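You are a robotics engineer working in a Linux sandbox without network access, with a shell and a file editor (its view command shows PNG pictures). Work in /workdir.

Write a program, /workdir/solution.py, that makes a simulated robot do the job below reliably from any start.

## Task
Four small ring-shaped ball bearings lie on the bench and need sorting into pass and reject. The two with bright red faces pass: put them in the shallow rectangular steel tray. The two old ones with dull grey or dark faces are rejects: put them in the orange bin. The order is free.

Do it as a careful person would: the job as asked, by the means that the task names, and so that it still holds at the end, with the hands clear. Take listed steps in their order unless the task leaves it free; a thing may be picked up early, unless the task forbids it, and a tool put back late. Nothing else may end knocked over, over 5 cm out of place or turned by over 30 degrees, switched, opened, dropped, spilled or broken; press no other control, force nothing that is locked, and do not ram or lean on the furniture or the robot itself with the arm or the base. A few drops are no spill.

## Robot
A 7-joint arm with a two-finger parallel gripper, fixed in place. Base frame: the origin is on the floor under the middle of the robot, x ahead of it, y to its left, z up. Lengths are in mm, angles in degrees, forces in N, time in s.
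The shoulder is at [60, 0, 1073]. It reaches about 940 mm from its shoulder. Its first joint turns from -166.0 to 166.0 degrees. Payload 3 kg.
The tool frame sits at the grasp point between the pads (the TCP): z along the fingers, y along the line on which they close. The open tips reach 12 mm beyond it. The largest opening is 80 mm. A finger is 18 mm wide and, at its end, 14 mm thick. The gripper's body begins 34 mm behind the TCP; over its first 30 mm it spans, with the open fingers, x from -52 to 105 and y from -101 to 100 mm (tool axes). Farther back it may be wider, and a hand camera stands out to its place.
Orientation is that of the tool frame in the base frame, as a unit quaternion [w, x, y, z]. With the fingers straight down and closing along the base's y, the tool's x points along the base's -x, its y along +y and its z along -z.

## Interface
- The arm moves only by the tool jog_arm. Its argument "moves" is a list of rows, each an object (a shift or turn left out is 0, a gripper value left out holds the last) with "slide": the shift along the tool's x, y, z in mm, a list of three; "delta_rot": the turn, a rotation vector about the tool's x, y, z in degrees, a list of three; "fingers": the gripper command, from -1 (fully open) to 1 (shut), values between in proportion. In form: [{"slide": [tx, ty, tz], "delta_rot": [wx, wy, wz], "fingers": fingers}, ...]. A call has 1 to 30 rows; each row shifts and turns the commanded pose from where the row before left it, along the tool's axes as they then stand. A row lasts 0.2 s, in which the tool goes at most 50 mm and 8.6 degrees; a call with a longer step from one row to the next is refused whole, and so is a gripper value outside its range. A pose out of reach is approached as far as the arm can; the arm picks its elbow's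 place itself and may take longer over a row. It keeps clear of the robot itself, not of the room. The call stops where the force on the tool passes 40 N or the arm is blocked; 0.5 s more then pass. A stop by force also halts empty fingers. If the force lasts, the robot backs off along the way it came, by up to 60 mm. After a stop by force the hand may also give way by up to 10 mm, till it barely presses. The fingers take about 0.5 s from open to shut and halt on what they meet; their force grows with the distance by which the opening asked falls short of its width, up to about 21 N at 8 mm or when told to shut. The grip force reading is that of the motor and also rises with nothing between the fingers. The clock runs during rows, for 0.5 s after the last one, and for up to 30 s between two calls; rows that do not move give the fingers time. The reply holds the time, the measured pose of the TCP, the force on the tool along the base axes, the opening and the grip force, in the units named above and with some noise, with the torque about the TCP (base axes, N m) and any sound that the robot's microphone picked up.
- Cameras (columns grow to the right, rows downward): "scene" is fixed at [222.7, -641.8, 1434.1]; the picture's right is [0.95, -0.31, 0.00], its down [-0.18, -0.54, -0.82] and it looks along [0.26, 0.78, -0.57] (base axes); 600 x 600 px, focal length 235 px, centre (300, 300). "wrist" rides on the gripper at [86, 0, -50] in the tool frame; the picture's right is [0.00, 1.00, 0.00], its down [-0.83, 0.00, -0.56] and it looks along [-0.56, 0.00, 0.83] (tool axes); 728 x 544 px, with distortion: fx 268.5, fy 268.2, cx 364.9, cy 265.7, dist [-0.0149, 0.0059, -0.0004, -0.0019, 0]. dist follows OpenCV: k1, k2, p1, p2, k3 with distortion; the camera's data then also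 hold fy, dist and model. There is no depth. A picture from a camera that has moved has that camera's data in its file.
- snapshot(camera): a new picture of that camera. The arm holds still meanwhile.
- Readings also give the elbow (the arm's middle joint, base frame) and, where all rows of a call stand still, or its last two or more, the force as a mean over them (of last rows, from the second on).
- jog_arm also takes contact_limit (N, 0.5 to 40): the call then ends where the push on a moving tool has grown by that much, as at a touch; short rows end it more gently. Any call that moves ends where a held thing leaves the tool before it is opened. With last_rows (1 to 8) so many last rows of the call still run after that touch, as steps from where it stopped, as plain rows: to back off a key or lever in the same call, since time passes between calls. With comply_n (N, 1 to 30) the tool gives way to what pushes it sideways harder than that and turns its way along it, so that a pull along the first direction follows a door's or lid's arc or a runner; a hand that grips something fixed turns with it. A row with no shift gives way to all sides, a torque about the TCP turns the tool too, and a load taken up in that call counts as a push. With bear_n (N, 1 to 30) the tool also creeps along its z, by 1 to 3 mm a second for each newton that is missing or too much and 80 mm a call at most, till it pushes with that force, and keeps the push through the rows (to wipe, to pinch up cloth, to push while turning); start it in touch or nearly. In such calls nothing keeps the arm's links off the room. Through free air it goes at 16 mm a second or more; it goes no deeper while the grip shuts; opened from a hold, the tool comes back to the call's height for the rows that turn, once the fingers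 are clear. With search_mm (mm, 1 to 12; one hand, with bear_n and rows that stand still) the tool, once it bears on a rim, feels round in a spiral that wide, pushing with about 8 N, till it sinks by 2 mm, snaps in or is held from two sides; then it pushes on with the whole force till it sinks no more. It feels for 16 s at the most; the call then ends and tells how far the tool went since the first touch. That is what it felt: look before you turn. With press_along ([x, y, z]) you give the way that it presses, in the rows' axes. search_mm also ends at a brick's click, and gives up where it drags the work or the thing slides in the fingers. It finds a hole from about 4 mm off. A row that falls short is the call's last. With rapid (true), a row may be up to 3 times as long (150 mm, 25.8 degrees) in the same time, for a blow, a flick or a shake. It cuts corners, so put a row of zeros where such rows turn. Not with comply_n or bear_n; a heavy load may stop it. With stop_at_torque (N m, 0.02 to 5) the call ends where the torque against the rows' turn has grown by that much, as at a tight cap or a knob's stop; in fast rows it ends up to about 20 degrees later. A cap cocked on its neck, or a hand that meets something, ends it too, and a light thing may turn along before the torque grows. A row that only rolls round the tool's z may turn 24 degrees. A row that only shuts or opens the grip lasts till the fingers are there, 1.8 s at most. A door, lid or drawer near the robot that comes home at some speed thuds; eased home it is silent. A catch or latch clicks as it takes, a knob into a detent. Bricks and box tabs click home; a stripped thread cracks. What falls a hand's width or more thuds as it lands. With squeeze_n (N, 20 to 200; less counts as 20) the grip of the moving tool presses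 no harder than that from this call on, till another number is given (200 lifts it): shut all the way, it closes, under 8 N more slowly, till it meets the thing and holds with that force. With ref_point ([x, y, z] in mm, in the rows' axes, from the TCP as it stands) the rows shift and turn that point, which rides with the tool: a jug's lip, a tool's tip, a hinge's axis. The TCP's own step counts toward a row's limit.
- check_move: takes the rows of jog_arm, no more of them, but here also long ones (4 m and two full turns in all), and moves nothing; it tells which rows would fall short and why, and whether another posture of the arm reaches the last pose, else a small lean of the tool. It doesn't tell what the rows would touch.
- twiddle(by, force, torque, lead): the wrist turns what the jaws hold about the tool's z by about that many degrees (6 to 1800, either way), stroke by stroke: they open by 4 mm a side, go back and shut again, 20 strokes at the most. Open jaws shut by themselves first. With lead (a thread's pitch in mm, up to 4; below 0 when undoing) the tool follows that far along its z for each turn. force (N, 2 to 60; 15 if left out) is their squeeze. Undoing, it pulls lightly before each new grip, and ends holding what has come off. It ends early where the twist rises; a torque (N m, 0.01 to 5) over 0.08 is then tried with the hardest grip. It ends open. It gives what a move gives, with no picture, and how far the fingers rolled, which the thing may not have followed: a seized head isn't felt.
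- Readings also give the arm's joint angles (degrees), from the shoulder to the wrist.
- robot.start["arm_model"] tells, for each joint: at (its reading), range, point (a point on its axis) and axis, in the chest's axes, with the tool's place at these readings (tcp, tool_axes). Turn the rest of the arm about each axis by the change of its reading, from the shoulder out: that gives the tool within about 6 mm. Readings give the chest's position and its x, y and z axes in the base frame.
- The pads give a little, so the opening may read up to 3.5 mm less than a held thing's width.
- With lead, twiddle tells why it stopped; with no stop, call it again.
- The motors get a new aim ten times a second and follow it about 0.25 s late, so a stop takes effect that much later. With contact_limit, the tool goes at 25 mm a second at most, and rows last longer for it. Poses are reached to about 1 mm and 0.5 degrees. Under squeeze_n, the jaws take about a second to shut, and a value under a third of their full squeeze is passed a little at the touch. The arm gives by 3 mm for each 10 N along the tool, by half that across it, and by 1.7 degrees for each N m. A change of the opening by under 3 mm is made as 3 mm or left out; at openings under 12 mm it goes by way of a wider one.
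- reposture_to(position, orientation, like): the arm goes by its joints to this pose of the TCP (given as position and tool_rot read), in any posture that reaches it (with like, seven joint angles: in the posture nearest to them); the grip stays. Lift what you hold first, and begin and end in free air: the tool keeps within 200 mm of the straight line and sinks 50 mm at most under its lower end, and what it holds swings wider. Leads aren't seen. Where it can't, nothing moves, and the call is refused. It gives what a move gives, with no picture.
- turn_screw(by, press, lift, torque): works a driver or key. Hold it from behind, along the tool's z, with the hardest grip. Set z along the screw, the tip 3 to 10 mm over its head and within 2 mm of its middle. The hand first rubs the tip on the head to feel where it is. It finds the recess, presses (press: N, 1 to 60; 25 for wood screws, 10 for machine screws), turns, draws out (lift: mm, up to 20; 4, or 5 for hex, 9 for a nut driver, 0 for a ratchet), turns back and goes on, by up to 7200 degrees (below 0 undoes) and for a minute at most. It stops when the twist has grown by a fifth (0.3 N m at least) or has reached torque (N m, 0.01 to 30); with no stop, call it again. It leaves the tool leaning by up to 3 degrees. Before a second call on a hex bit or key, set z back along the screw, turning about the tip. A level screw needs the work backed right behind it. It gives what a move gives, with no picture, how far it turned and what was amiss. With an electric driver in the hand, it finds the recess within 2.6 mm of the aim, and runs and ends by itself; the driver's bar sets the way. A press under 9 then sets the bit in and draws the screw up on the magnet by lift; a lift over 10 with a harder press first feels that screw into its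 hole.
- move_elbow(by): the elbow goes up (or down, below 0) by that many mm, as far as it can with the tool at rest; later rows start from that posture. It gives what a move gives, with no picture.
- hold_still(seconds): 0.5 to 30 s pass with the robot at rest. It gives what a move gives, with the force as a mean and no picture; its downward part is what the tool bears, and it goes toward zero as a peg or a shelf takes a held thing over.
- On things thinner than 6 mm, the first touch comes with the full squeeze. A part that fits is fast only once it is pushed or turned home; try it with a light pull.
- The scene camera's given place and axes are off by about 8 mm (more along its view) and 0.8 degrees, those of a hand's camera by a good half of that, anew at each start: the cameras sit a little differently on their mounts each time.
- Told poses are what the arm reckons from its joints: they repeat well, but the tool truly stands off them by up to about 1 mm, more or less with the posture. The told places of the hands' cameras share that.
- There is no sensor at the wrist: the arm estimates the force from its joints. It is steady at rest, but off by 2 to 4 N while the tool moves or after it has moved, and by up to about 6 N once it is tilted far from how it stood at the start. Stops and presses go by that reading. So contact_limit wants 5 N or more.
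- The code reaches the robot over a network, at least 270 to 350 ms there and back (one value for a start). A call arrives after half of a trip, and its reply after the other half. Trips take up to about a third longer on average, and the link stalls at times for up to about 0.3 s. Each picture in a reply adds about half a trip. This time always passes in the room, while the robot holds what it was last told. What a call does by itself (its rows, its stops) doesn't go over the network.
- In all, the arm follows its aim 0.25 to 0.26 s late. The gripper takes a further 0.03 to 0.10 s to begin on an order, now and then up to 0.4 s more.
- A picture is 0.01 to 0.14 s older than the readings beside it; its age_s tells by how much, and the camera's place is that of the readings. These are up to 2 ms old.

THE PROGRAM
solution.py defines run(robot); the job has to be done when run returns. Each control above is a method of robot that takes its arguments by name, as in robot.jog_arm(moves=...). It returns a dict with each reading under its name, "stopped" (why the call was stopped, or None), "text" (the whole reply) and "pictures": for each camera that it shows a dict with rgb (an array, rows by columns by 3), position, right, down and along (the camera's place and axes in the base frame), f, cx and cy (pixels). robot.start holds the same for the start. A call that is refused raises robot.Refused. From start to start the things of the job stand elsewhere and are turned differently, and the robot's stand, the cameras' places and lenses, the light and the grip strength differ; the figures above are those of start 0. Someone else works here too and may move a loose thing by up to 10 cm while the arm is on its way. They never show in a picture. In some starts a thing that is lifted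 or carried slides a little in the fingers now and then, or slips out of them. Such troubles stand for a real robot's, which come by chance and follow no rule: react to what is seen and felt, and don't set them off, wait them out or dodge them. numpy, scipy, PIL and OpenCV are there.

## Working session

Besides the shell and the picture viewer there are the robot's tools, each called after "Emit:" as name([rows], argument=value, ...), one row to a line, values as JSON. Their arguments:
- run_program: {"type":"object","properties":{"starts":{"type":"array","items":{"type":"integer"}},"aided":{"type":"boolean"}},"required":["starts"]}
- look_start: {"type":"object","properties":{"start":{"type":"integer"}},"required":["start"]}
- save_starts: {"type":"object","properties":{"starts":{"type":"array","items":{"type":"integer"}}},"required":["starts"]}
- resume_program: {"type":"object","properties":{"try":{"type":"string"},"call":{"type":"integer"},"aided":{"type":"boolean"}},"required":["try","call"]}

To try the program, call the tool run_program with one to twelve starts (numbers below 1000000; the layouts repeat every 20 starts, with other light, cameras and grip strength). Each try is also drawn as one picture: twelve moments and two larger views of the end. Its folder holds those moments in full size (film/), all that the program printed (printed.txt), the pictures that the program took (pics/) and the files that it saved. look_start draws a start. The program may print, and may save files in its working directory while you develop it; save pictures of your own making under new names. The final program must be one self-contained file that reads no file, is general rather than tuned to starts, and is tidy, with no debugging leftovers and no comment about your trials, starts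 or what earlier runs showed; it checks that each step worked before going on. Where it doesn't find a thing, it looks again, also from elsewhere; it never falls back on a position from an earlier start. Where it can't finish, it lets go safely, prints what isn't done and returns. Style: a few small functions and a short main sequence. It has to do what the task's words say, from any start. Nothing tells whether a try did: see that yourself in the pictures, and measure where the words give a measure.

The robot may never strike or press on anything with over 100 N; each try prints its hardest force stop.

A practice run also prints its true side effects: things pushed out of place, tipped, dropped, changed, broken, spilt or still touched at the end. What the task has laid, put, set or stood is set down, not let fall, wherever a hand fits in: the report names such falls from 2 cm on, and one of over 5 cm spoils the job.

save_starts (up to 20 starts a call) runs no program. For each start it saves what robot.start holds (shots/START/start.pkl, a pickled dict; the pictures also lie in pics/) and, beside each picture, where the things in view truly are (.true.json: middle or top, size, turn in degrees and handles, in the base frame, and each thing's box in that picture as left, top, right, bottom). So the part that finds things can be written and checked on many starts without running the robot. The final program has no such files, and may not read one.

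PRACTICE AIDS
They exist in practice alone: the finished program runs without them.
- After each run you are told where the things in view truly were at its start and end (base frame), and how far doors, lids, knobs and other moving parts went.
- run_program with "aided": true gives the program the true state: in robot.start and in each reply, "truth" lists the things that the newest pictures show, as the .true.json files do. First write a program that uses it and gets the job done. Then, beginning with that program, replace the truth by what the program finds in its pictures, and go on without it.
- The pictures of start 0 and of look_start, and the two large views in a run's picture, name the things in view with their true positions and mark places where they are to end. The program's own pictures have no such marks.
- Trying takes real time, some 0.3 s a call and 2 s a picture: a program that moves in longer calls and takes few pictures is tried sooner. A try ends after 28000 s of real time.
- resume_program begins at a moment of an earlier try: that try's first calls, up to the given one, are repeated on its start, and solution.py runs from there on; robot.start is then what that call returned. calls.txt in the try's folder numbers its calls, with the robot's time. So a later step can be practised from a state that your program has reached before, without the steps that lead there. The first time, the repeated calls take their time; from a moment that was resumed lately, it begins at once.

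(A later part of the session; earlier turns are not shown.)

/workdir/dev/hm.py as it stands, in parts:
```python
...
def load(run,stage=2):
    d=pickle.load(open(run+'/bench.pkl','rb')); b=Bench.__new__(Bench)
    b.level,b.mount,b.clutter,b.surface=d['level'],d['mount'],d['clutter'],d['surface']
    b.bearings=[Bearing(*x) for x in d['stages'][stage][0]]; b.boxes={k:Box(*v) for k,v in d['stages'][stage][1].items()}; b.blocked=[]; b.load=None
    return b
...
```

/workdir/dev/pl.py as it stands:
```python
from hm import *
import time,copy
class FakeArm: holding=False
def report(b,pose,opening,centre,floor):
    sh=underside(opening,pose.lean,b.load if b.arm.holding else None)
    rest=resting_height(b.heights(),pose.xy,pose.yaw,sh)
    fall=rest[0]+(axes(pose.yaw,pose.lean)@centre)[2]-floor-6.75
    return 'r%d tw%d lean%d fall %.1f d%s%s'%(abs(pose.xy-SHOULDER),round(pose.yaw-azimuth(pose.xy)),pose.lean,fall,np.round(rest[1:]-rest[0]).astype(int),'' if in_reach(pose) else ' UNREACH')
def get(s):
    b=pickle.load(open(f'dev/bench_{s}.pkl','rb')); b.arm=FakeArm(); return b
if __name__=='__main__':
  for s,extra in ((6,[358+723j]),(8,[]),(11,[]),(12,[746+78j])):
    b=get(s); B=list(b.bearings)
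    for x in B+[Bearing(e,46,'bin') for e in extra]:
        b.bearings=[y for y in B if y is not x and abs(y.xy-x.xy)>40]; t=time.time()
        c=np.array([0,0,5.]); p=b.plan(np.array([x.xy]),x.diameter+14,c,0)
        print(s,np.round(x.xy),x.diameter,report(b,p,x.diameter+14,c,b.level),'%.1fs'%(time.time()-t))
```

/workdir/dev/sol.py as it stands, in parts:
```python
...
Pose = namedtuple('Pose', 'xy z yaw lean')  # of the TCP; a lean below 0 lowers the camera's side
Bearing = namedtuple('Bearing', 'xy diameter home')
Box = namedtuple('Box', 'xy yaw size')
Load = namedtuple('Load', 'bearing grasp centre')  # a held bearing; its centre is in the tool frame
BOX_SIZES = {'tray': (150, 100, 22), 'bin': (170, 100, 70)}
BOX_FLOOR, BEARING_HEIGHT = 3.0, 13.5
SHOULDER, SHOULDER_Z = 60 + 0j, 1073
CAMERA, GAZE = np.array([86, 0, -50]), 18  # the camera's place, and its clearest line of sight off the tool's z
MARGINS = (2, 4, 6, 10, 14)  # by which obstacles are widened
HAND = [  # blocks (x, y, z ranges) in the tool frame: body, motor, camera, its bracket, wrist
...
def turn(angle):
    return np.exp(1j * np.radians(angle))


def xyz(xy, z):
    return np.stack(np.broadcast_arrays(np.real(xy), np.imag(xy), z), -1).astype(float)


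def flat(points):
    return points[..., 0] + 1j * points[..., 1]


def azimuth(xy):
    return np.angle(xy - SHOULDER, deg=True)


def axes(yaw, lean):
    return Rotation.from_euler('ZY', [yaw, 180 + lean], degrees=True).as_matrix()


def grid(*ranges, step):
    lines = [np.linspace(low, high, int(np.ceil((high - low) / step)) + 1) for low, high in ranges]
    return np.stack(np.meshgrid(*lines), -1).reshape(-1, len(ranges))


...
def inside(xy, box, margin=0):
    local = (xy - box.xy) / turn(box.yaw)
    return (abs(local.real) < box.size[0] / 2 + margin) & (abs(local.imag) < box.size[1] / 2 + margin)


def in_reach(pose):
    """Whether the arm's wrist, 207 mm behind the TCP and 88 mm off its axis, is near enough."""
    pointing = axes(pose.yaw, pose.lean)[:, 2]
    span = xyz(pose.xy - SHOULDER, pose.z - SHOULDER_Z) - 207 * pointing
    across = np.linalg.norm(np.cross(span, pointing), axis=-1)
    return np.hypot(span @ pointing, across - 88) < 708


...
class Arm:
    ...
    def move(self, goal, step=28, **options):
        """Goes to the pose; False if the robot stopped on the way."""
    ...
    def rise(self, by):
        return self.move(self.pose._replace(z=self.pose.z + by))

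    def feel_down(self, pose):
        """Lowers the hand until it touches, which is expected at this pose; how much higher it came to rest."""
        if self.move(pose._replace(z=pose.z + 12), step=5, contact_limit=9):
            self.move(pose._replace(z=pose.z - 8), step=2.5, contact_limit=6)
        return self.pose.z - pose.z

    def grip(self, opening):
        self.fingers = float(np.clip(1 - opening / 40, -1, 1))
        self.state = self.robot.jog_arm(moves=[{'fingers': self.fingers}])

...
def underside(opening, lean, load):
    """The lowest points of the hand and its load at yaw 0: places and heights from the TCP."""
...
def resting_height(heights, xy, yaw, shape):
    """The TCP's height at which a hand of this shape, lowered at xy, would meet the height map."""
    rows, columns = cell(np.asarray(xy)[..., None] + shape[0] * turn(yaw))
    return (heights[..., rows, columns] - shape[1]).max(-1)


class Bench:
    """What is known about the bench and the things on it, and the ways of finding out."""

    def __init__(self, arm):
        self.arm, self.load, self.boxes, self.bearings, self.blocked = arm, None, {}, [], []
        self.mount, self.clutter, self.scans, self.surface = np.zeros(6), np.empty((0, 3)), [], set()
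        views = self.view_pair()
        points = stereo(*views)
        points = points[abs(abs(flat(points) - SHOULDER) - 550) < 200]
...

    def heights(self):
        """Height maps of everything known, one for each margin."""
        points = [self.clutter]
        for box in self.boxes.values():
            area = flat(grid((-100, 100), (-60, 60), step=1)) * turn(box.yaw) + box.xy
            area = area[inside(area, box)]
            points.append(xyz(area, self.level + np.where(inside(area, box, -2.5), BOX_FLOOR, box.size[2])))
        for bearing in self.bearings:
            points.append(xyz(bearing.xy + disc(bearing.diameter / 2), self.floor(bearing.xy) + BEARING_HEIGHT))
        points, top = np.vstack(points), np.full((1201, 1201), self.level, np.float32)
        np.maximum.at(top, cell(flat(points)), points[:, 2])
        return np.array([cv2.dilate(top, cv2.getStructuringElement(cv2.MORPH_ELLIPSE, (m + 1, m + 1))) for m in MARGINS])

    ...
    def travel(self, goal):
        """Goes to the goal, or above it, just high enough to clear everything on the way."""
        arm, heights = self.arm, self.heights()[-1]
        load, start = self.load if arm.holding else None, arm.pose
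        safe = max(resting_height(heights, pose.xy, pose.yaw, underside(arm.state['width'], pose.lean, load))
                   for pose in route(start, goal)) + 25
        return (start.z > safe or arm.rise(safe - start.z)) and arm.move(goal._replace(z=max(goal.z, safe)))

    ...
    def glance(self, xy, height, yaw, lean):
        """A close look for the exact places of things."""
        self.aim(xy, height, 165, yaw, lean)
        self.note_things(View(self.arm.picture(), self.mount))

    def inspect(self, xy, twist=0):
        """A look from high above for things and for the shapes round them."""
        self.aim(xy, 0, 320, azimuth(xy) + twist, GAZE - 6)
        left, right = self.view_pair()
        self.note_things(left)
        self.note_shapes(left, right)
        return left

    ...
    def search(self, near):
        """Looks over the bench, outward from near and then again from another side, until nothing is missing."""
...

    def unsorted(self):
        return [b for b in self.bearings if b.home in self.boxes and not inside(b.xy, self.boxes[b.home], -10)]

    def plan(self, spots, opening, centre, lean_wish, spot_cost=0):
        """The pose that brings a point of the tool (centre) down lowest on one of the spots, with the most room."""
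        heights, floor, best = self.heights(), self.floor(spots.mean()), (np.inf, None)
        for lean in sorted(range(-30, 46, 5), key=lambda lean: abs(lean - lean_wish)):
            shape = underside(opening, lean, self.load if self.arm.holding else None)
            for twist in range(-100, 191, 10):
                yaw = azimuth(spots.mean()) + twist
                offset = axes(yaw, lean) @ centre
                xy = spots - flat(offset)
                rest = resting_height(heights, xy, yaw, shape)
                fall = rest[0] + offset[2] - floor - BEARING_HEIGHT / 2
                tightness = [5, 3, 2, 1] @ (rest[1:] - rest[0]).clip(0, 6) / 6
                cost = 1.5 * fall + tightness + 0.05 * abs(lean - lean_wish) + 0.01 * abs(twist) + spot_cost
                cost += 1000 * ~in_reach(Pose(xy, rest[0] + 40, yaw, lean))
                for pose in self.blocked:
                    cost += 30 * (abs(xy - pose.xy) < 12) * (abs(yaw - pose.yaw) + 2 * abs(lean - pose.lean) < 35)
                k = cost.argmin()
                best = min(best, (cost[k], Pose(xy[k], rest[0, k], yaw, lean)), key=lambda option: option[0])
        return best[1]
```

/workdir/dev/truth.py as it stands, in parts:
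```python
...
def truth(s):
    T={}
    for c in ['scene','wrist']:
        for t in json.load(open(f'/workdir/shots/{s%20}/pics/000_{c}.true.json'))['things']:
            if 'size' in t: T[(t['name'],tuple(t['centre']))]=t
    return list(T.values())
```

```bash
cd /workdir && python - <<'E'
s=open('dev/sol.py').read()
a=s.index("    def plan(self")
s=s[:a]+'''    def plan(self, spots, opening, centre, leans, lean_wish, spot_cost=0):
        """The pose that brings a point of the tool (centre) down lowest on one of the spots, with the most room."""
        heights, floor, options = self.heights(), self.floor(spots.mean()), []
        for lean in leans:
            shape = underside(opening, lean, self.load if self.arm.holding else None)
            for twist in range(-100, 191, 10):
                yaw = azimuth(spots.mean()) + twist
                offset = axes(yaw, lean) @ centre
                xy = spots - flat(offset)
                rest = resting_height(heights, xy, yaw, shape)
                fall = rest[0] + offset[2] - floor - BEARING_HEIGHT / 2
                tightness = [5, 3, 2, 1] @ (rest[1:] - rest[0]).clip(0, 6) / 6
                cost = 1.5 * fall + tightness + 0.3 * abs(lean - lean_wish) + 0.01 * abs(twist) + spot_cost
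                cost += 1000 * ~in_reach(Pose(xy, rest[0] + 40, yaw, lean))
                for pose in self.blocked:
                    cost += 30 * (abs(xy - pose.xy) < 12) * (abs(yaw - pose.yaw) + 2 * abs(lean - pose.lean) < 35)
                best = cost.argmin()
                options.append((cost[best], Pose(xy[best], rest[0, best], yaw, lean)))
        return min(options, key=lambda option: option[0])[1]

    def plan_grasp(self, bearing):
        """A red bearing is best taken at the lean that the reach asks for at the tray, so that it lands flat."""
        beyond = self.boxes[bearing.home].xy + 15 * turn(heading := azimuth(self.boxes[bearing.home].xy))
        wish = max([-30] + [lean for lean in range(-25, 1, 5) if in_reach(Pose(beyond, self.level + 60, heading, lean))])
        return self.plan(np.array([bearing.xy]), bearing.diameter + 14, np.array([0, 0, 5]), range(-30, 46, 5), wish)

    def plan_release(self):
        """The first bearing in a box goes toward a corner, to leave room for the second."""
        bearing, grasp, centre = self.load
        box = self.boxes[bearing.home]
        a, b = (np.array(box.size[:2]) - bearing.diameter) / 2 - 5
        spots = box.xy + flat(grid((-a, a), (-b, b), step=5)) * turn(box.yaw)
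        first = not any(inside(other.xy, box) for other in self.bearings)
        wish = grasp.lean if bearing.home == 'tray' else 0
        return self.plan(spots, bearing.diameter + 6, centre, {wish, 0, -10, -20, -30}, wish,
                         -0.8 * abs(spots - box.xy).clip(0, 32) * first)
'''
open('dev/sol.py','w').write(s)
E
cat > dev/pl2.py <<'E'
from pl import *
for s in map(int,sys.argv[1:]):
    b=get(s if s in (6,8,11,12) else 6)
    if s not in (6,8,11,12): b.clutter=np.empty((0,3))
    T=truth(s); b.level=880.
    b.boxes={k:Box(complex(*t['centre'][:2]),t['yaw'],BOX_SIZES[k]) for k in BOX_SIZES for t in T if k in t['name']}
    B=[Bearing(complex(*t['centre'][:2]),t['size'][0],'tray' if 'red' in t['name'] else 'bin') for t in T if 'bearing' in t['name']]
    b.bearings=list(B); out={}
    for x in sorted(B,key=lambda x:(x.home,x.diameter)):
        b.bearings.remove(x); b.arm.holding=False
        g=b.plan_grasp(x); z=b.level+12.3+abs(g.lean)*.09+(2 if x.home=='tray' else 5)
        c=axes(g.yaw,g.lean).T@xyz(x.xy-g.xy,b.level+6.75-z)
        b.load=Load(x,g,c); b.arm.holding=True; t=time.time()
        p=b.plan_release(); spot=p.xy+flat(axes(p.yaw,p.lean)@c); box=b.boxes[x.home]
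        out.setdefault(x.home,[]).append('g%d %s @%s'%(g.lean,report(b,p,x.diameter+6,c,883),np.round((spot-box.xy)/turn(box.yaw))))
        b.bearings.append(x._replace(xy=spot))
    for k,v in out.items(): print(s,k[0],' | '.join(v))
print(time.time()-t)
E
(python dev/pl2.py 0 1 2 3 4 5 6 7 8 9 > /tmp/a & python dev/pl2.py 10 11 12 13 14 15 16 17 18 19 > /tmp/b; wait); cat /tmp/a /tmp/b | sort -k2,2 -s
```

```text
2.4900875091552734
2.4923291206359863
0 b g0 r538 tw-22 lean0 fall 15.7 d[ 0  0 51 51] @(-22+17j) | g0 r515 tw-1 lean0 fall 15.7 d[0 0 0 0] @(-10-5j)
1 b g0 r512 tw-12 lean0 fall 15.7 d[ 0  0 51 51] @(22-17j) | g0 r492 tw1 lean0 fall 15.7 d[0 0 0 0] @(-10-5j)
2 b g0 r433 tw17 lean0 fall 15.7 d[ 0  0 26 51] @(22-12j) | g0 r447 tw21 lean0 fall 15.7 d[0 0 0 0] @(-10-5j)
3 b g0 r572 tw82 lean0 fall 15.7 d[ 0  0 51 51] @(22-17j) | g0 r540 tw-69 lean0 fall 15.7 d[0 0 0 0] @(-10-5j)
4 b g0 r497 tw40 lean0 fall 15.7 d[ 0  0 26 51] @(-22-12j) | g0 r511 tw40 lean0 fall 15.7 d[0 0 0 0] @(-10-5j)
5 b g0 r560 tw-2 lean0 fall 15.7 d[ 0  0 51 51] @(-22+17j) | g0 r536 tw-1 lean0 fall 15.7 d[0 0 0 0] @(-10-5j)
6 b g0 r620 tw-37 lean0 fall 15.7 d[ 0  0 51 51] @(-22-17j) | g0 r619 tw-10 lean0 fall 15.7 d[0 0 0 0] @-0j
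7 b g0 r582 tw2 lean0 fall 15.7 d[ 0  0 26 51] @(-22-12j) | g0 r571 tw1 lean0 fall 15.7 d[0 0 0 0] @(-10-5j)
8 b g-30 r594 tw-47 lean0 fall 13.5 d[ 0  0 64 64] @(-22-21j) | g0 r587 tw-29 lean0 fall 15.7 d[0 0 0 0] @(-10+0j)
9 b g0 r546 tw-40 lean0 fall 15.7 d[ 0  0 51 51] @(-22+17j) | g0 r522 tw-31 lean0 fall 15.7 d[0 0 0 0] @(-10-5j)
10 b g0 r442 tw3 lean0 fall 15.7 d[ 0  0 51 51] @(22-17j) | g0 r457 tw-1 lean0 fall 15.7 d[0 0 0 0] @(-10-5j)
11 b g-30 r588 tw-87 lean0 fall 13.5 d[ 0  0 64 64] @(22-22j) | g0 r556 tw-69 lean0 fall 15.7 d[0 0 0 0] @(-10-5j)
12 b g0 r545 tw49 lean0 fall 15.7 d[ 0  0 51 51] @(-22-17j) | g0 r566 tw19 lean0 fall 15.7 d[0 0 0 0] @(-10+0j)
13 b g0 r573 tw-72 lean0 fall 15.7 d[ 0  0 51 51] @(-22-17j) | g0 r563 tw-61 lean0 fall 15.7 d[0 0 0 0] @(-10-5j)
14 b g0 r598 tw2 lean0 fall 15.7 d[ 0  0 51 51] @(22-17j) | g0 r618 tw-1 lean0 fall 15.7 d[0 0 0 0] @(-10-5j)
15 b g0 r581 tw-40 lean0 fall 15.7 d[ 0  0 51 51] @(22-17j) | g0 r550 tw-29 lean0 fall 15.7 d[0 0 0 0] @(-10-5j)
16 b g0 r535 tw-31 lean0 fall 15.7 d[ 0  0 26 34] @(-27-2j) | g0 r520 tw-40 lean0 fall 15.7 d[0 0 0 0] @(-10+0j)
17 b g0 r504 tw-69 lean0 fall 15.7 d[ 0  0 51 51] @(22-17j) | g0 r470 tw-59 lean0 fall 15.7 d[0 0 0 0] @(-10-5j)
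18 b g0 r497 tw47 lean0 fall 15.7 d[ 0  0 51 51] @(22-17j) | g0 r501 tw11 lean0 fall 15.7 d[0 0 0 0] @(-10-0j)
19 b g0 r507 tw40 lean0 fall 15.7 d[ 0  0 26 51] @(-22-12j) | g0 r493 tw40 lean0 fall 15.7 d[0 0 0 0] @(-10-5j)
0 t g-5 r771 tw1 lean-5 fall 0.0 d[ 0  0  5 17] @(-30+0j) | g-5 r816 tw-1 lean-10 fall 2.0 d[ 0  1 13 16] @(27-2j)
1 t g-5 r757 tw-19 lean-5 fall 0.0 d[ 0  0 17 17] @(-30+0j) | g0 r789 tw88 lean0 fall 0.0 d[17 17 19 19] @(12+17j)
2 t g-20 r812 tw8 lean-20 fall 0.0 d[ 0  2 19 19] @(-25-20j) | g-20 r847 tw-9 lean-20 fall 0.0 d[ 0  0 19 19] @(7+17j)
3 t g0 r739 tw12 lean0 fall 0.0 d[ 0  0  5 17] @(-30+0j) | g0 r777 tw-1 lean0 fall 0.0 d[ 0  0 14 17] @(22-2j)
4 t g0 r788 tw-30 lean0 fall 0.0 d[ 0  0  5 17] @(-30-0j) | g0 r737 tw61 lean0 fall 0.0 d[ 0  0 17 17] @(22+2j)
5 t g-5 r753 tw-51 lean-5 fall 0.0 d[ 0  0 17 17] @(-35+0j) | g-5 r807 tw31 lean-5 fall 0.0 d[ 0  0 11 17] @(22-2j)
6 t g0 r738 tw-40 lean0 fall 0.0 d[ 0  0  5 17] @(-30+0j) | g0 r790 tw49 lean0 fall 0.0 d[ 0  5 17 17] @(22+7j)
7 t g-10 r828 tw1 lean-10 fall 0.0 d[ 0  0  5 17] @(-30+0j) | g-10 r787 tw89 lean-10 fall 0.0 d[ 0  2 15 15] @(27-2j)
8 t g-5 r808 tw8 lean-5 fall 0.0 d[ 0  0 15 17] @(-30-0j) | g-5 r778 tw-79 lean-5 fall 0.0 d[ 0  0 15 16] @(22+2j)
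9 t g0 r719 tw-21 lean0 fall 0.0 d[ 0  0  5 17] @(30-0j) | g0 r667 tw71 lean0 fall 0.0 d[ 0  5 17 17] @(-27-2j)
10 t g-20 r813 tw-9 lean-20 fall 0.0 d[ 0  0 11 17] @(-30+0j) | g-20 r856 tw-10 lean-20 fall 0.0 d[11 14 14 17] @(17-2j)
11 t g-30 r853 tw-39 lean-30 fall 0.0 d[ 0  1 19 19] @(-25+20j) | g-30 r884 tw9 lean-30 fall 0.0 d[ 0 14 14 17] @(22+7j)
12 t g0 r826 tw-12 lean-10 fall 3.4 d[ 0  0  3 15] @(-30-0j) | g-25 r861 tw1 lean-25 fall 0.0 d[ 0  1 23 81] @(22+2j)
13 t g-15 r823 tw42 lean-15 fall 0.0 d[ 0  0  6 17] @(-30-0j) | g-15 r837 tw29 lean-15 fall 0.0 d[ 0  0 14 14] @(22-7j)
14 t g0 r772 tw-72 lean0 fall 0.0 d[ 0  0 17 17] @(-30-0j) | g0 r757 tw32 lean0 fall 0.0 d[ 0  5 17 17] @(22+2j)
15 t g-5 r759 tw-30 lean-5 fall 0.0 d[ 0  0  5 17] @(-30+0j) | g-5 r816 tw-40 lean-10 fall 2.0 d[ 0  1 13 14] @(27-2j)
16 t g0 r703 tw-22 lean0 fall 0.0 d[ 0  0  5 17] @(-30-0j) | g0 r733 tw-9 lean0 fall 0.0 d[ 0  0 14 17] @(22+2j)
17 t g0 r698 tw82 lean0 fall 0.0 d[ 0  0  5 17] @(-30+0j) | g0 r676 tw68 lean0 fall 0.0 d[ 0  0 14 17] @(22-2j)
18 t g0 r710 tw-62 lean0 fall 0.0 d[ 0  0  5 17] @(-30-0j) | g0 r702 tw42 lean0 fall 0.0 d[ 0  5 17 17] @(22-2j)
19 t g0 r696 tw-82 lean0 fall 0.0 d[ 0  0 17 17] @(-35+0j) | g0 r734 tw1 lean0 fall 0.0 d[ 0  0 17 17] @(22-2j)
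```

```bash
cd /workdir && python - <<'E'
s=open('dev/sol.py').read()
a=s.index("    def plan(self")
s=s[:a]+'''    def options(self, spots, opening, centre, leans, lean_wish):
        """For each turn of the tool, the poses that bring its point centre down on the spots, and their costs."""
        heights, floor = self.heights(), self.floor(spots.mean())
        for lean in leans:
            shape = underside(opening, lean, self.load if self.arm.holding else None)
            for twist in range(-100, 191, 10):
                yaw = azimuth(spots.mean()) + twist
                offset = axes(yaw, lean) @ centre
                xy = spots - flat(offset)
                rest = resting_height(heights, xy, yaw, shape)
                fall = rest[0] + offset[2] - floor - BEARING_HEIGHT / 2
                tightness = [6, 3, 2, 1] @ (rest[1:] - rest[0]).clip(0, 6) / 6
                cost = 1.5 * fall + tightness + 0.3 * abs(lean - lean_wish) + 0.01 * abs(twist)
                cost += 1000 * ~in_reach(Pose(xy, rest[0] + 40, yaw, lean))
                for pose in self.blocked:
                    cost += 30 * (abs(xy - pose.xy) < 12) * (abs(yaw - pose.yaw) + 2 * abs(lean - pose.lean) < 35)
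                yield Pose(xy, rest[0], yaw, lean), cost

    def plan_grasp(self, bearing):
        """A bearing is best taken at the lean that the reach asks for at its box, so that it lands flat."""
        beyond = self.boxes[bearing.home].xy + 15 * turn(heading := azimuth(self.boxes[bearing.home].xy))
        wish = max([-30] + [lean for lean in range(-25, 1, 5) if in_reach(Pose(beyond, self.level + 60, heading, lean))])
        return cheapest(self.options(np.array([bearing.xy]), bearing.diameter + 14, [0, 0, 5], range(-30, 46, 5), wish))

    def plan_release(self):
        """A bearing goes beside the one that is in its box, or so as to leave a good spot for the next."""
        bearing, grasp, centre = self.load
        box, shallow = self.boxes[bearing.home], bearing.home == 'tray'
        a, b = (np.array(box.size[:2]) - bearing.diameter) / 2 - 5
        spots = box.xy + flat(grid((-a, a), (-b, b), step=4)) * turn(box.yaw)
        leans = {grasp.lean, 0, -10, -20, -30} if shallow else {0}
        options = list(self.options(spots, bearing.diameter + 6, centre, leans, grasp.lean))
        if others := [other for other in self.bearings if inside(other.xy, box)]:
            return cheapest(options, sum(crowding(spots - other.xy, (bearing.diameter + other.diameter) / 2) for other in others))
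        return cheapest(options, np.min([(cost + crowding((spots - spots[:, None]) / turn(pose.yaw), bearing.diameter, shallow)).min(1)
                                         for pose, cost in options], 0))
'''
s=s.replace('''class Bench:''','''def crowding(offset, diameter, with_fingers=False):
    """The cost of setting a bearing down at this offset (fingers along y) from another."""
    gap = abs(offset) - diameter
    if with_fingers:
        from_fingers = np.hypot((abs(offset.imag) - diameter / 2 - 22).clip(0), (abs(offset.real) - 10).clip(0))
        gap = np.minimum(gap, from_fingers - diameter / 2)
    return np.interp(gap, [-20, 0, 4, 10], [25, 10, 3, 0]) * (1 + 1.5 * with_fingers)


def cheapest(options, spot_cost=0):
    poses, cost = min(options, key=lambda option: (option[1] + spot_cost).min())
    best = (cost + spot_cost).argmin()
    return poses._replace(xy=poses.xy[best], z=poses.z[best])


class Bench:''')
open('dev/sol.py','w').write(s)
E
sed -i 's/(x.home,x.diameter)/(x.home,-x.diameter)/' dev/pl2.py
(python dev/pl2.py 0 1 2 3 4 5 6 7 8 9 > /tmp/a & python dev/pl2.py 10 11 12 13 14 15 16 17 18 19 > /tmp/b; wait); cat /tmp/a /tmp/b | sort -k2,2 -s | sed 's/fall /f/g' | awk 'NR<=2 || NR>16'
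```

```text
4.9205262660980225
4.971975803375244
14 b g0 r624 tw-53 lean0 f15.7 d[ 0 26 34 46] @(-27-4j) | g0 r631 tw-28 lean0 f15.7 d[ 0  0 51 51] @(21+18j)
15 b g0 r534 tw-8 lean0 f15.7 d[ 0 26 34 46] @(-27-0j) | g0 r574 tw-12 lean0 f15.7 d[ 0 26 34 46] @(29+2j)
16 b g0 r536 tw-31 lean0 f15.7 d[ 0 26 34 46] @(-27-0j) | g0 r488 tw-29 lean0 f15.7 d[ 0  0 26 34] @(25-2j)
17 b g0 r463 tw-78 lean0 f15.7 d[ 0  0 51 51] @(-19-16j) | g0 r497 tw-72 lean0 f15.7 d[ 0 51 51 51] @(21+18j)
18 b g0 r515 tw72 lean0 f15.7 d[ 0 26 34 46] @(-27-4j) | g0 r469 tw19 lean0 f15.7 d[ 0  0 51 51] @(21+18j)
19 b g0 r505 tw22 lean0 f15.7 d[ 0 26 34 46] @(-27-0j) | g0 r458 tw18 lean0 f15.7 d[ 0 26 34 46] @(29-2j)
0 t g-5 r807 tw-22 lean-5 f0.0 d[ 0  5 17 19] @(23+10j) | g-5 r770 tw81 lean-5 f0.0 d[ 0  0  5 17] @(-30+2j)
1 t g0 r759 tw-19 lean0 f0.0 d[ 0  0 17 17] @(-27+2j) | g-5 r809 tw-21 lean-5 f0.0 d[ 0  0 11 15] @(26-2j)
2 t g-20 r818 tw18 lean-20 f0.0 d[ 0  1 14 19] @(-24-14j) | g-20 r846 tw-18 lean-20 f0.0 d[ 0  0 19 19] @(22+17j)
3 t g0 r742 tw-88 lean0 f0.0 d[ 0  0 17 17] @(-27-2j) | g0 r782 tw-91 lean0 f0.0 d[ 0  0 17 17] @(30-2j)
4 t g0 r731 tw60 lean0 f0.0 d[ 0  5 17 17] @(27-2j) | g0 r787 tw-31 lean0 f0.0 d[ 0  0 17 17] @(-30-2j)
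5 t g-5 r760 tw-61 lean-5 f0.0 d[ 0  0 16 17] @(-27-2j) | g-5 r811 tw20 lean-10 f1.7 d[ 0  0 13 16] @(26+2j)
6 t g0 r791 tw-50 lean0 f0.0 d[ 0  0  5 17] @(24-2j) | g0 r738 tw-40 lean0 f0.0 d[ 0  0 11 17] @(-30-2j)
7 t g-10 r784 tw89 lean-10 f0.0 d[ 0  2 15 17] @(27+2j) | g-10 r826 tw1 lean-10 f0.0 d[ 0  0 14 15] @(-26-2j)
8 t g-5 r772 tw192 lean-5 f0.0 d[ 0  0 15 17] @(27-2j) | g-5 r810 tw-1 lean-5 f0.0 d[ 0  0 15 16] @(-26+6j)
9 t g0 r667 tw71 lean0 f0.0 d[ 0  5 17 17] @(-27-2j) | g0 r720 tw-21 lean0 f0.0 d[ 0  0 11 17] @(30-2j)
10 t g-20 r858 tw-11 lean-20 f0.0 d[ 0 11 14 17] @(20-2j) | g-20 r810 tw1 lean-20 f0.0 d[ 0  1 14 17] @(-34-2j)
11 t g-30 r886 tw8 lean-30 f0.0 d[ 0  0  8 17] UNREACH @(24+6j) | g-30 r869 tw32 lean-30 f0.0 d[ 0  6 10 17] @(-34-2j)
12 t g-25 r828 tw-12 lean-25 f0.0 d[ 0  0 13 17] @(-27+2j) | g0 r857 tw-8 lean-20 f8.2 d[ 0  6 11 11] @(26-6j)
13 t g-15 r825 tw42 lean-15 f0.0 d[ 0  1 14 17] @(-27-2j) | g-15 r833 tw38 lean-15 f0.0 d[ 0  0 13 14] @(30-2j)
14 t g0 r770 tw-72 lean0 f0.0 d[ 0  5 17 17] @(-27-2j) | g0 r754 tw-68 lean0 f0.0 d[ 0  0  5 17] @(30+2j)
15 t g-5 r766 tw-40 lean-5 f0.0 d[ 0  0  5 17] @(-24+2j) | g-5 r818 tw-30 lean-10 f1.7 d[ 0  0 13 16] @(30-2j)
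16 t g0 r693 tw19 lean0 f0.0 d[ 0  0 19 19] @(-20-18j) | g0 r745 tw21 lean0 f0.0 d[ 0  0 19 19] @(22+17j)
17 t g0 r698 tw-18 lean0 f0.0 d[ 0  5 17 17] @(-27-2j) | g0 r674 tw-22 lean0 f0.0 d[ 0  0 14 17] @(26-2j)
18 t g0 r702 tw42 lean0 f0.0 d[ 0  5 17 17] @(27-2j) | g0 r711 tw38 lean0 f0.0 d[ 0  0 17 17] @(-30+2j)
19 t g0 r738 tw2 lean0 f0.0 d[ 0  5 17 17] @(27-2j) | g0 r704 tw-92 lean0 f0.0 d[ 0  0 14 17] @(-26+2j)
```

```bash
cd /workdir && python - <<'E'
s=open('dev/sol.py').read()
s=s.replace('''    def heights(self):
        """Height maps of everything known, one for each margin."""''','''    def heights(self, without=None):
        """Height maps of everything known, one for each margin."""''')
s=s.replace('''        for bearing in self.bearings:
            points.append(xyz(bearing.xy + disc''','''        for bearing in set(self.bearings) - {without}:
            points.append(xyz(bearing.xy + disc''')
s=s.replace('''    def options(self, spots, opening, centre, leans, lean_wish):''','''    def options(self, bearing, spots, play, centre, leans, lean_wish):''')
s=s.replace('''heights, floor = self.heights(), self.floor(spots.mean())''','''heights, floor = self.heights(without=bearing), self.floor(spots.mean())''')
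s=s.replace('''            shape = underside(opening, lean, self.load if self.arm.holding else None)''','''            shape = underside(bearing.diameter + play, lean, self.load if self.arm.holding else None)''')
s=s.replace('''0.01 * abs(twist)
                cost += 1000 * ~in_reach(Pose(xy, rest[0] + 40, yaw, lean))''','''0.02 * abs(twist)
                cost += 1000 * ~in_reach(Pose(xy, rest[0] + [[0], [40]], yaw, lean)).all(0)''')
s=s.replace("self.options(np.array([bearing.xy]), bearing.diameter + 14, [0, 0, 5]","self.options(bearing, np.array([bearing.xy]), GRASP_PLAY, [0, 0, 5]")
s=s.replace("self.options(spots, bearing.diameter + 6, centre","self.options(bearing, spots, RELEASE_PLAY, centre")
s=s.replace("BOX_FLOOR, BEARING_HEIGHT = 3.0, 13.5\n","BOX_FLOOR, BEARING_HEIGHT = 3.0, 13.5\nGRASP_PLAY, RELEASE_PLAY = 14, 6  # by how much the fingers open wider than a bearing\nTIP_GAP = {'tray': 2, 'bin': 5}  # under the fingertips; a bearing held higher hangs deeper into the bin\n")
s=s.replace('''    def unsorted(self):''','''    def still_there(self, bearing):
        """The bearing as last seen, or None if it has gone from its place."""
        return next((b for b in self.bearings if b.home == bearing.home and abs(b.xy - bearing.xy) < 15), None)

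    def unsorted(self):''')
s+='''

# ---------------------------------------------------------------- the job

def pick(arm, bench, bearing):
    """Takes a bearing; whether it is in the hand afterwards."""
    bench.inspect(bearing.xy)
    if not (bearing := bench.still_there(bearing)):
        return False
    pose = bench.plan_grasp(bearing)
    bench.glance(bearing.xy, BEARING_HEIGHT, pose.yaw, pose.lean)
    if not (bearing := bench.still_there(bearing)):
        return False
    pose = bench.plan_grasp(bearing)
    tips = np.abs(axes(0, pose.lean)[2]) @ [9, 0, 12]
    pose = pose._replace(z=bench.floor(bearing.xy) + tips)
    arm.grip(bearing.diameter + GRASP_PLAY)
    if not (bench.travel(pose) and -7 < arm.feel_down(pose) < 5):
        bench.blocked.append(pose)
        return False
    pose = pose._replace(z=arm.pose.z + TIP_GAP[bearing.home])
    arm.move(pose)
    arm.grip(0)
    if abs(arm.state['width'] - bearing.diameter) > 5:
        arm.grip(bearing.diameter + GRASP_PLAY)
        return False
    centre = xyz(bearing.xy - pose.xy, BEARING_HEIGHT / 2 - tips - TIP_GAP[bearing.home]) @ axes(pose.yaw, pose.lean)
    bench.bearings.remove(bearing)
    bench.load = Load(bearing._replace(diameter=arm.state['width'] + 1), pose, centre)
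    return True


def let_go(arm, bench):
    arm.grip(bench.load.bearing.diameter + RELEASE_PLAY)
    arm.rise(40)


def place(arm, bench):
    """Sets the held bearing down in its box, or keeps hold of it if the box or the spot isn't as expected."""
    home = bench.load.bearing.home
    box = bench.boxes[home]
    bench.glance(box.xy, box.size[2], azimuth(box.xy), -20)
    if arm.holding and bench.boxes[home] is box:
        del bench.boxes[home]
        bench.search(box.xy)
    if arm.holding and home in bench.boxes:
        pose = bench.plan_release()
        if bench.travel(pose) and -7 < arm.feel_down(pose) < 11:
            let_go(arm, bench)
        elif arm.holding:
            bench.blocked.append(pose)


def put_back(arm, bench):
    bench.travel(bench.load.grasp)
    arm.feel_down(bench.load.grasp)
    let_go(arm, bench)


def sort_one(arm, bench):
    """Tries to bring one more bearing to its box, then looks what came of it."""
    bearing = min(bench.unsorted(), key=lambda b: (sum(abs(b.xy - pose.xy) < 15 for pose in bench.blocked), -b.diameter))
    if pick(arm, bench, bearing):
        for _ in range(4):
            if arm.holding and bearing.home in bench.boxes:
                place(arm, bench)
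        if arm.holding:
            put_back(arm, bench)
    here = arm.pose.xy
    bench.inspect(next((box.xy for box in bench.boxes.values() if inside(here, box)), here))
    bench.search(here)


def run(robot):
    arm = Arm(robot)
    bench = Bench(arm)
    bench.search(bench.middle)
    for _ in range(16):
        if not bench.unsorted():
            break
        sort_one(arm, bench)
    for name in BOX_SIZES:
        done = sum(b.home == name and inside(b.xy, bench.boxes[name]) for b in bench.bearings) if name in bench.boxes else 0
        print(f'{name}: both bearings are in it' if done >= 2 else f'NOT DONE: {done} of 2 bearings seen in the {name}')
'''
open('dev/sol.py','w').write(s)
E
cat > dev/trace.py <<'E'


def _trace():
    import functools, time
    log = open('log.txt', 'w', buffering=1)
    def f(v):
        if isinstance(v, Pose): return 'P(%.0f,%.0f,%.1f tw%.0f l%.0f r%.0f)' % (v.xy.real, v.xy.imag, v.z, v.yaw - azimuth(v.xy), v.lean, abs(v.xy - SHOULDER))
        if isinstance(v, Bearing): return '%s%.0f(%.0f,%.0f)' % (v.home[0], v.diameter, v.xy.real, v.xy.imag)
        if isinstance(v, Box): return 'X%d(%.0f,%.0f,%.0f)' % (v.size[2], v.xy.real, v.xy.imag, v.yaw)
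        if isinstance(v, complex): return '(%.0f,%.0f)' % (v.real, v.imag)
        if isinstance(v, float): return '%.1f' % v
        if isinstance(v, (list, tuple)): return ' '.join(f(x) for x in v)
        return str(v) if isinstance(v, (int, str, bool, np.bool_)) else ''
    st = {'n': 0}
    def wrap(owner, name, post=lambda a: '', when=lambda a, r: True):
        fn = getattr(owner, name) if not isinstance(owner, dict) else owner[name]
        def w(*a, **k):
            t = time.process_time(); r = fn(*a, **k)
            if isinstance(a[0], Arm): st['arm'] = a[0]
            if when(a, r): print('%.0f p%d %s %s -> %s %s' % (st['arm'].state['time_s'], st['n'], name, f(a[1:]), f(r), post(a)), file=log)
            return r
        owner.__setitem__(name, w) if isinstance(owner, dict) else setattr(owner, name, w)
    def count(a, r):
        st['n'] += 1
    wrap(Arm, 'picture', when=count)
    wrap(Arm, 'move', lambda a: f(a[0].pose) + ' ' + str(a[0].state['stopped'])[:70] + str(a[0].state['force']),
         lambda a, r: (not r and a[0].state['stopped'].find('changed by') < 0) or (r and (abs(a[0].pose.xy - a[1].xy) > 12 or abs(a[0].pose.z - a[1].z) > 4)))
    wrap(Arm, 'feel_down', lambda a: f(a[0].pose) + str(a[0].state['force']))
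    wrap(Arm, 'grip', lambda a: str(a[0].state['width']), lambda a, r: a[1] == 0)
    things = lambda a: f(a[0].bearings) + ' ' + f(list(a[0].boxes.values()))
    wrap(Bench, '__init__', lambda a: '%.1f %s ' % (a[0].level, np.round(a[0].mount, 1)) + things(a))
    wrap(Bench, 'inspect', things); wrap(Bench, 'glance', things)
    for name in ('pick', 'put_back'): wrap(globals(), name)
_trace()
E
cat dev/sol.py dev/trace.py > solution.py; cd /tmp && python -c "import sys; sys.path.insert(0,'/workdir'); import solution"
```

```text
(no output)
```

Emit:
run_program(starts=[6,12])

```text
start 6: the program ran to its end; ended at 286 s after 158 calls; force stops 0; side effects: none; picture: runs/009_start6/film.png
truly, at the start (base frame, mm): red-sealed bearing middle [175.0, 601.0, 886.0], turned 66.0 degrees; steel parts tray middle [107.0, 767.0, 891.0], turned 86.0 degrees; red-sealed bearing middle [363.0, 578.0, 886.0], turned -121.0 degrees; old bearing middle [297.0, 701.0, 887.0], turned 0.0 degrees; orange parts bin middle [515.0, 421.0, 915.0], turned 96.0 degrees; old bearing middle [308.0, 434.0, 887.0], turned 32.0 degrees
truly, at the end (base frame, mm): red-sealed bearing middle [108.0, 736.0, 890.0], turned 43.0 degrees; steel parts tray middle [107.0, 767.0, 891.0], turned 86.0 degrees; red-sealed bearing middle [112.0, 789.0, 890.0], turned -147.0 degrees; old bearing middle [512.0, 451.0, 890.0], turned -29.0 degrees; orange parts bin middle [516.0, 421.0, 915.0], turned 96.0 degrees; fitted regulator middle [277.0, 913.0, 1022.0], turned -45.0 degrees; regulator screw middle [300.0, 903.0, 1009.0], turned -45.0 degrees; clean alternator middle [297.0, 933.0, 956.0], turned -45.0 degrees; ribbed pulley middle [449.0, 774.0, 1017.0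], turned -25.0 degrees; upper middle drawer middle [80.0, 826.0, 736.0], slid to 0.0 (shut 0.0, open 320.0); pulley-up alternator middle [449.0, 774.0, 956.0], turned -25.0 degrees
truly, parts that move: upper right drawer slides from 0 (shut) to 320 (open) mm: 0 at the start, 0 to 0 on the way, 0 at the end; upper middle drawer slides from 0 (shut) to 320 (open) mm: 0 at the start, 0 to 0 on the way, 0 at the end; lower right drawer slides from 0 (shut) to 320 (open) mm: 0 at the start, 0 to 0 on the way, 0 at the end; vice jaw slides from 0 (shut) to 90 (open) mm: 30 at the start, 30 to 30 on the way, 30 at the end; vice handle turns from 0 (shut) to 6480 (open) degrees: 2160 at the start, 2160 to 2160 on the way, 2160 at the end; lower middle drawer slides from 0 (shut) to 320 (open) mm: 0 at the start, 0 to 0 on the way, 0 at the end
tray: both bearings are in it
bin: both bearings are in it

start 12: the program ran to its end; ended at 274 s after 149 calls; force stops 0; side effects: none; picture: runs/009_start12/film.png
truly, at the start (base frame, mm): red-sealed bearing middle [720.0, 158.0, 886.0], turned -83.0 degrees; steel parts tray middle [699.0, 556.0, 891.0], turned -8.0 degrees; red-sealed bearing middle [647.0, 402.0, 886.0], turned -140.0 degrees; old bearing middle [680.0, 320.0, 887.0], turned -90.0 degrees; orange parts bin middle [632.0, 26.0, 915.0], turned -46.0 degrees; old bearing middle [530.0, 186.0, 887.0], turned 94.0 degrees
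truly, at the end (base frame, mm): red-sealed bearing middle [670.0, 562.0, 890.0], turned -55.0 degrees; steel parts tray middle [699.0, 556.0, 891.0], turned -8.0 degrees; red-sealed bearing middle [723.0, 551.0, 890.0], turned -134.0 degrees; orange parts bin middle [632.0, 26.0, 915.0], turned -46.0 degrees; old bearing middle [656.0, 3.0, 890.0], turned -5.0 degrees; fitted regulator middle [841.0, 500.0, 1022.0], turned -90.0 degrees; regulator screw middle [851.0, 523.0, 1009.0], turned -90.0 degrees; regulator screw middle [851.0, 476.0, 1009.0], turned -90.0 degrees; clean alternator middle [870.0, 500.0, 956.0], turned -90.0 degrees; ribbed pulley middle [865.0, 280.0, 1017.0], turned -70.0 degrees; upper middle drawer middle [641.0, 577.0, 736.0], slid to 0.0 (shut 0.0, open 320.0); pulley-up alternator middle [865.0, 280.0, 956.0], turned -70.0 degrees; wire brush middle [1002.0, 441.0, 903.0], turned -88.0 degrees
truly, parts that move: upper right drawer slides from 0 (shut) to 320 (open) mm: 0 at the start, 0 to 0 on the way, 0 at the end; vice jaw slides from 0 (shut) to 90 (open) mm: 30 at the start, 30 to 30 on the way, 30 at the end; vice handle turns from 0 (shut) to 6480 (open) degrees: 2160 at the start, 2160 to 2160 on the way, 2160 at the end; lamp switch turns from -12 (shut) to 12 (open) degrees: 12 at the start, 12 to 12 on the way, 12 at the end; upper middle drawer slides from 0 (shut) to 320 (open) mm: 0 at the start, 0 to 0 on the way, 0 at the end; lower right drawer slides from 0 (shut) to 320 (open) mm: 0 at the start, 0 to 0 on the way, 0 at the end; lower middle drawer slides from 0 (shut) to 320 (open) mm: 0 at the start, 0 to 0 on the way, 0 at the end
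tray: both bearings are in it
bin: both bearings are in it
```

```bash
cd /workdir && cat runs/009_start6/log.txt | cut -c1-190; grep -E "feel|grip|move|pick" runs/009_start12/log.txt | cut -c1-170
```

```text
18 p6 __init__  ->  881.4 [-3.   0.5 -4.8 -0.4 -0.3 -0. ] t42(174,602) b48(296,702) t46(361,579) b50(307,435) X22(109,765,86)
29 p8 inspect (250,600) 0 ->  b50(307,436) t46(361,578) t42(175,602) b46(296,702) X22(109,765,86)
34 p10 inspect (300,750) 0 ->  b46(296,702) b50(307,436) t46(361,578) t42(175,602) X22(109,767,86)
41 p12 inspect (200,500) 0 ->  b52(307,435) t46(361,578) t40(175,602) b46(296,702) X22(109,767,86)
48 p14 inspect (-0,800) 0 ->  b46(295,702) b52(307,435) t46(361,578) t40(175,602) X22(106,765,86)
53 p16 inspect (0,650) 0 ->  t40(173,602) b46(295,702) b52(307,435) t46(361,578) X22(106,765,86)
60 p18 inspect (150,500) 0 ->  b50(307,436) t46(360,578) t40(174,601) b46(295,702) X22(106,765,86)
66 p20 inspect (350,350) 0 ->  b50(308,435) t46(362,577) t40(175,601) b46(295,702) X22(106,765,86) X70(516,421,96)
72 p22 inspect (308,435) ->  b52(308,435) t46(362,578) t40(176,601) b46(295,702) X22(106,765,86) X70(516,422,96)
76 p23 glance (308,435) 13.5 60.3 0 ->  b50(308,435) t40(176,601) t46(362,578) b46(295,702) X22(106,765,86) X70(516,422,96)
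84 p23 feel_down P(308,435,893.4 tw0 l0 r501) -> -0.8 P(308,435,892.6 tw0 l-0 r501)[-1.6, -1.5, 0.0]
87 p23 grip 0 ->  50.6
87 p23 pick  b50(308,435) -> True 
92 p24 glance (516,422) 70 42.7 -20 ->  t46(363,577) t40(176,601) b46(295,702) X22(106,765,86) X70(516,422,96)
102 p24 feel_down P(519,395,917.4 tw2 l0 r606) -> -1.5 P(519,395,915.9 tw2 l-0 r606)[-0.6, 0.0, 0.0]
109 p26 inspect (516,422) ->  b52(520,397) t46(363,578) t40(176,601) b46(295,702) X22(106,765,86) X70(516,422,96)
116 p28 inspect (295,702) ->  t46(361,579) t40(175,602) b46(296,702) b52(520,397) X22(109,765,86) X70(516,422,96)
121 p29 glance (296,702) 13.5 71.4 0 ->  b46(296,702) t46(361,579) t40(175,602) b52(520,397) X22(109,765,86) X70(516,422,96)
132 p29 feel_down P(296,702,893.4 tw0 l0 r740) -> -0.8 P(296,702,892.6 tw0 l0 r741)[-1.3, 0.9, -0.3]
135 p29 grip 0 ->  45.4
135 p29 pick  b46(295,702) -> True 
141 p30 glance (516,422) 70 42.8 -20 ->  b52(521,398) t46(363,577) t40(175,602) X22(109,765,86) X70(516,422,96)
151 p30 feel_down P(511,451,917.4 tw-2 l0 r638) -> -1.5 P(511,451,915.9 tw-2 l-0 r638)[-0.6, -0.4, -1.0]
159 p32 inspect (516,422) ->  b52(520,397) b48(512,453) t46(363,578) t40(175,602) X22(109,765,86) X70(516,422,96)
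166 p34 inspect (363,578) ->  b50(520,396) b46(512,452) t46(362,578) t40(176,601) X22(109,766,86) X70(516,422,96)
171 p35 glance (362,578) 13.5 62.4 0 ->  t46(362,578) b50(520,396) b46(512,452) t40(176,601) X22(109,766,86) X70(516,422,96)
180 p35 feel_down P(362,578,893.4 tw0 l0 r652) -> -0.8 P(362,578,892.6 tw0 l0 r652)[-1.0, 0.0, -0.2]
183 p35 grip 0 ->  45.2
183 p35 pick  t46(363,578) -> True 
188 p36 glance (109,766) 22 86.3 -20 ->  b50(520,396) b46(512,452) t40(176,601) X22(107,766,86) X70(516,422,96)
201 p36 feel_down P(111,789,898.4 tw-50 l0 r791) -> 0.2 P(111,789,898.6 tw-50 l-0 r791)[-0.4, -0.1, 0.4]
209 p38 inspect (107,766) ->  t46(111,791) b50(520,396) b46(512,452) t40(176,601) X22(108,765,86) X70(516,422,96)
215 p40 inspect (176,601) ->  t42(175,602) t46(111,793) b50(520,396) b46(512,452) X22(108,765,86) X70(516,422,96)
219 p41 glance (175,602) 13.5 79.2 0 ->  t40(174,601) t46(111,793) b50(520,396) b46(512,452) X22(108,765,86) X70(516,422,96)
228 p41 feel_down P(174,601,893.4 tw0 l0 r612) -> -0.8 P(175,601,892.6 tw0 l0 r612)[-1.6, -1.2, -0.5]
231 p41 grip 0 ->  0.0
232 p41 pick  t40(176,601) -> False 
238 p43 inspect (175,601) ->  t42(252,572) t46(111,792) b50(520,396) b46(512,452) X22(108,765,86) X70(516,422,96)
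244 p45 inspect (252,572) ->  t40(253,572) t46(110,793) b50(520,396) b46(512,452) X22(109,765,86) X70(516,422,96)
248 p46 glance (253,572) 13.5 71.4 0 ->  t40(253,572) t46(110,793) b50(520,396) b46(512,452) X22(109,765,86) X70(516,422,96)
257 p46 feel_down P(253,572,893.4 tw0 l0 r603) -> -0.7 P(253,572,892.7 tw0 l-0 r603)[-1.2, 0.2, 0.7]
260 p46 grip 0 ->  39.1
260 p46 pick  t42(252,572) -> True 
264 p47 glance (109,765) 22 86.3 -20 ->  t46(111,792) b50(520,396) b46(512,452) X22(107,766,86) X70(516,422,96)
278 p47 feel_down P(107,736,898.4 tw-40 l0 r737) -> 0.6 P(108,736,899.0 tw-40 l-0 r738)[-0.1, -0.4, 0.4]
285 p49 inspect (107,766) ->  t40(108,738) t46(111,792) b50(520,396) b46(512,452) X22(108,766,86) X70(516,422,96)
76 p19 feel_down P(530,187,891.6 tw-30 l0 r505) -> 0.4 P(529,187,892.0 tw-30 l0 r505)[1.1, -0.5, 2.0]
79 p19 grip 0 ->  0.0
80 p19 pick  b52(529,187) -> False 
105 p24 feel_down P(585,161,891.6 tw90 l0 r550) -> 0.3 P(586,161,891.9 tw90 l0 r550)[-1.4, 0.8, -0.1]
108 p24 grip 0 ->  50.0
108 p24 pick  b52(585,161) -> True 
123 p25 feel_down P(654,4,915.6 tw2 l0 r594) -> -0.1 P(655,4,915.5 tw3 l-0 r595)[0.1, -0.1, 0.6]
151 p30 feel_down P(679,321,891.6 tw10 l0 r698) -> 0.4 P(680,321,892.0 tw10 l-0 r698)[1.2, -0.6, 2.5]
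154 p30 grip 0 ->  46.0
154 p30 pick  b46(680,321) -> True 
168 p31 feel_down P(614,43,915.6 tw8 l0 r556) -> -0.3 P(614,43,915.3 tw8 l-0 r556)[0.5, 0.4, 0.6]
196 p36 feel_down P(644,401,893.9 tw0 l-20 r709) -> 0.1 P(645,402,894.0 tw-0 l-20 r710)[-16.4, -8.0, 21.2]
198 p36 grip 0 ->  45.0
198 p36 pick  t46(647,402) -> True 
216 p37 feel_down P(720,549,898.9 tw1 l-20 r859) -> 1.2 P(721,549,900.1 tw1 l-20 r859)[-0.5, -1.0, 0.4]
244 p42 feel_down P(719,159,892.3 tw-10 l-5 r678) -> 0.4 P(718,160,892.7 tw-10 l-5 r677)[0.3, -0.3, 0.0]
246 p42 grip 0 ->  39.5
246 p42 pick  t40(719,160) -> True 
266 p43 feel_down P(668,561,899.0 tw-12 l-10 r827) -> -0.7 P(668,561,898.3 tw-12 l-10 r828)[0.7, -0.4, 2.2]
```

View /workdir/runs/009_start6/film.png

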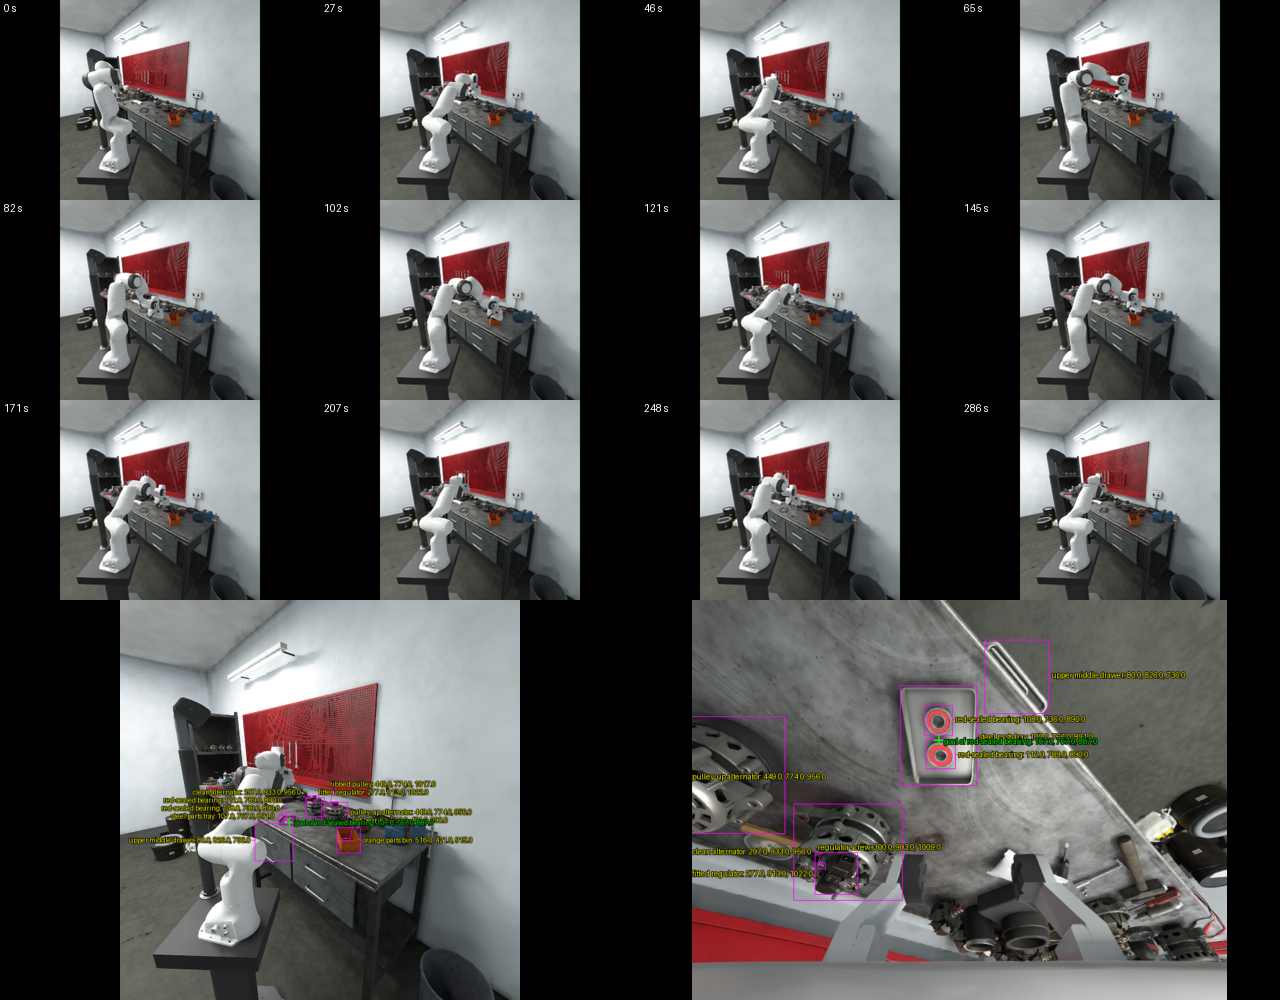

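```bash
cd /workdir && awk '$2>188 && $2<201' runs/009_start12/calls.txt; cat > solution.py <<'E'
def run(robot):
    print(robot.start['text'][:600])
    r=robot.hold_still(seconds=1); print(r['position'],r['force'])
    r=robot.jog_arm(moves=[{'slide':[-0.7,0,-1.9]}]); print(r['position'],r['force'])
E
```

```text
106 190.2 s jog_arm
107 191.7 s jog_arm
108 193.7 s jog_arm
109 195.9 s jog_arm
110 196.9 s jog_arm
111 198.1 s jog_arm
112 199.4 s jog_arm
```

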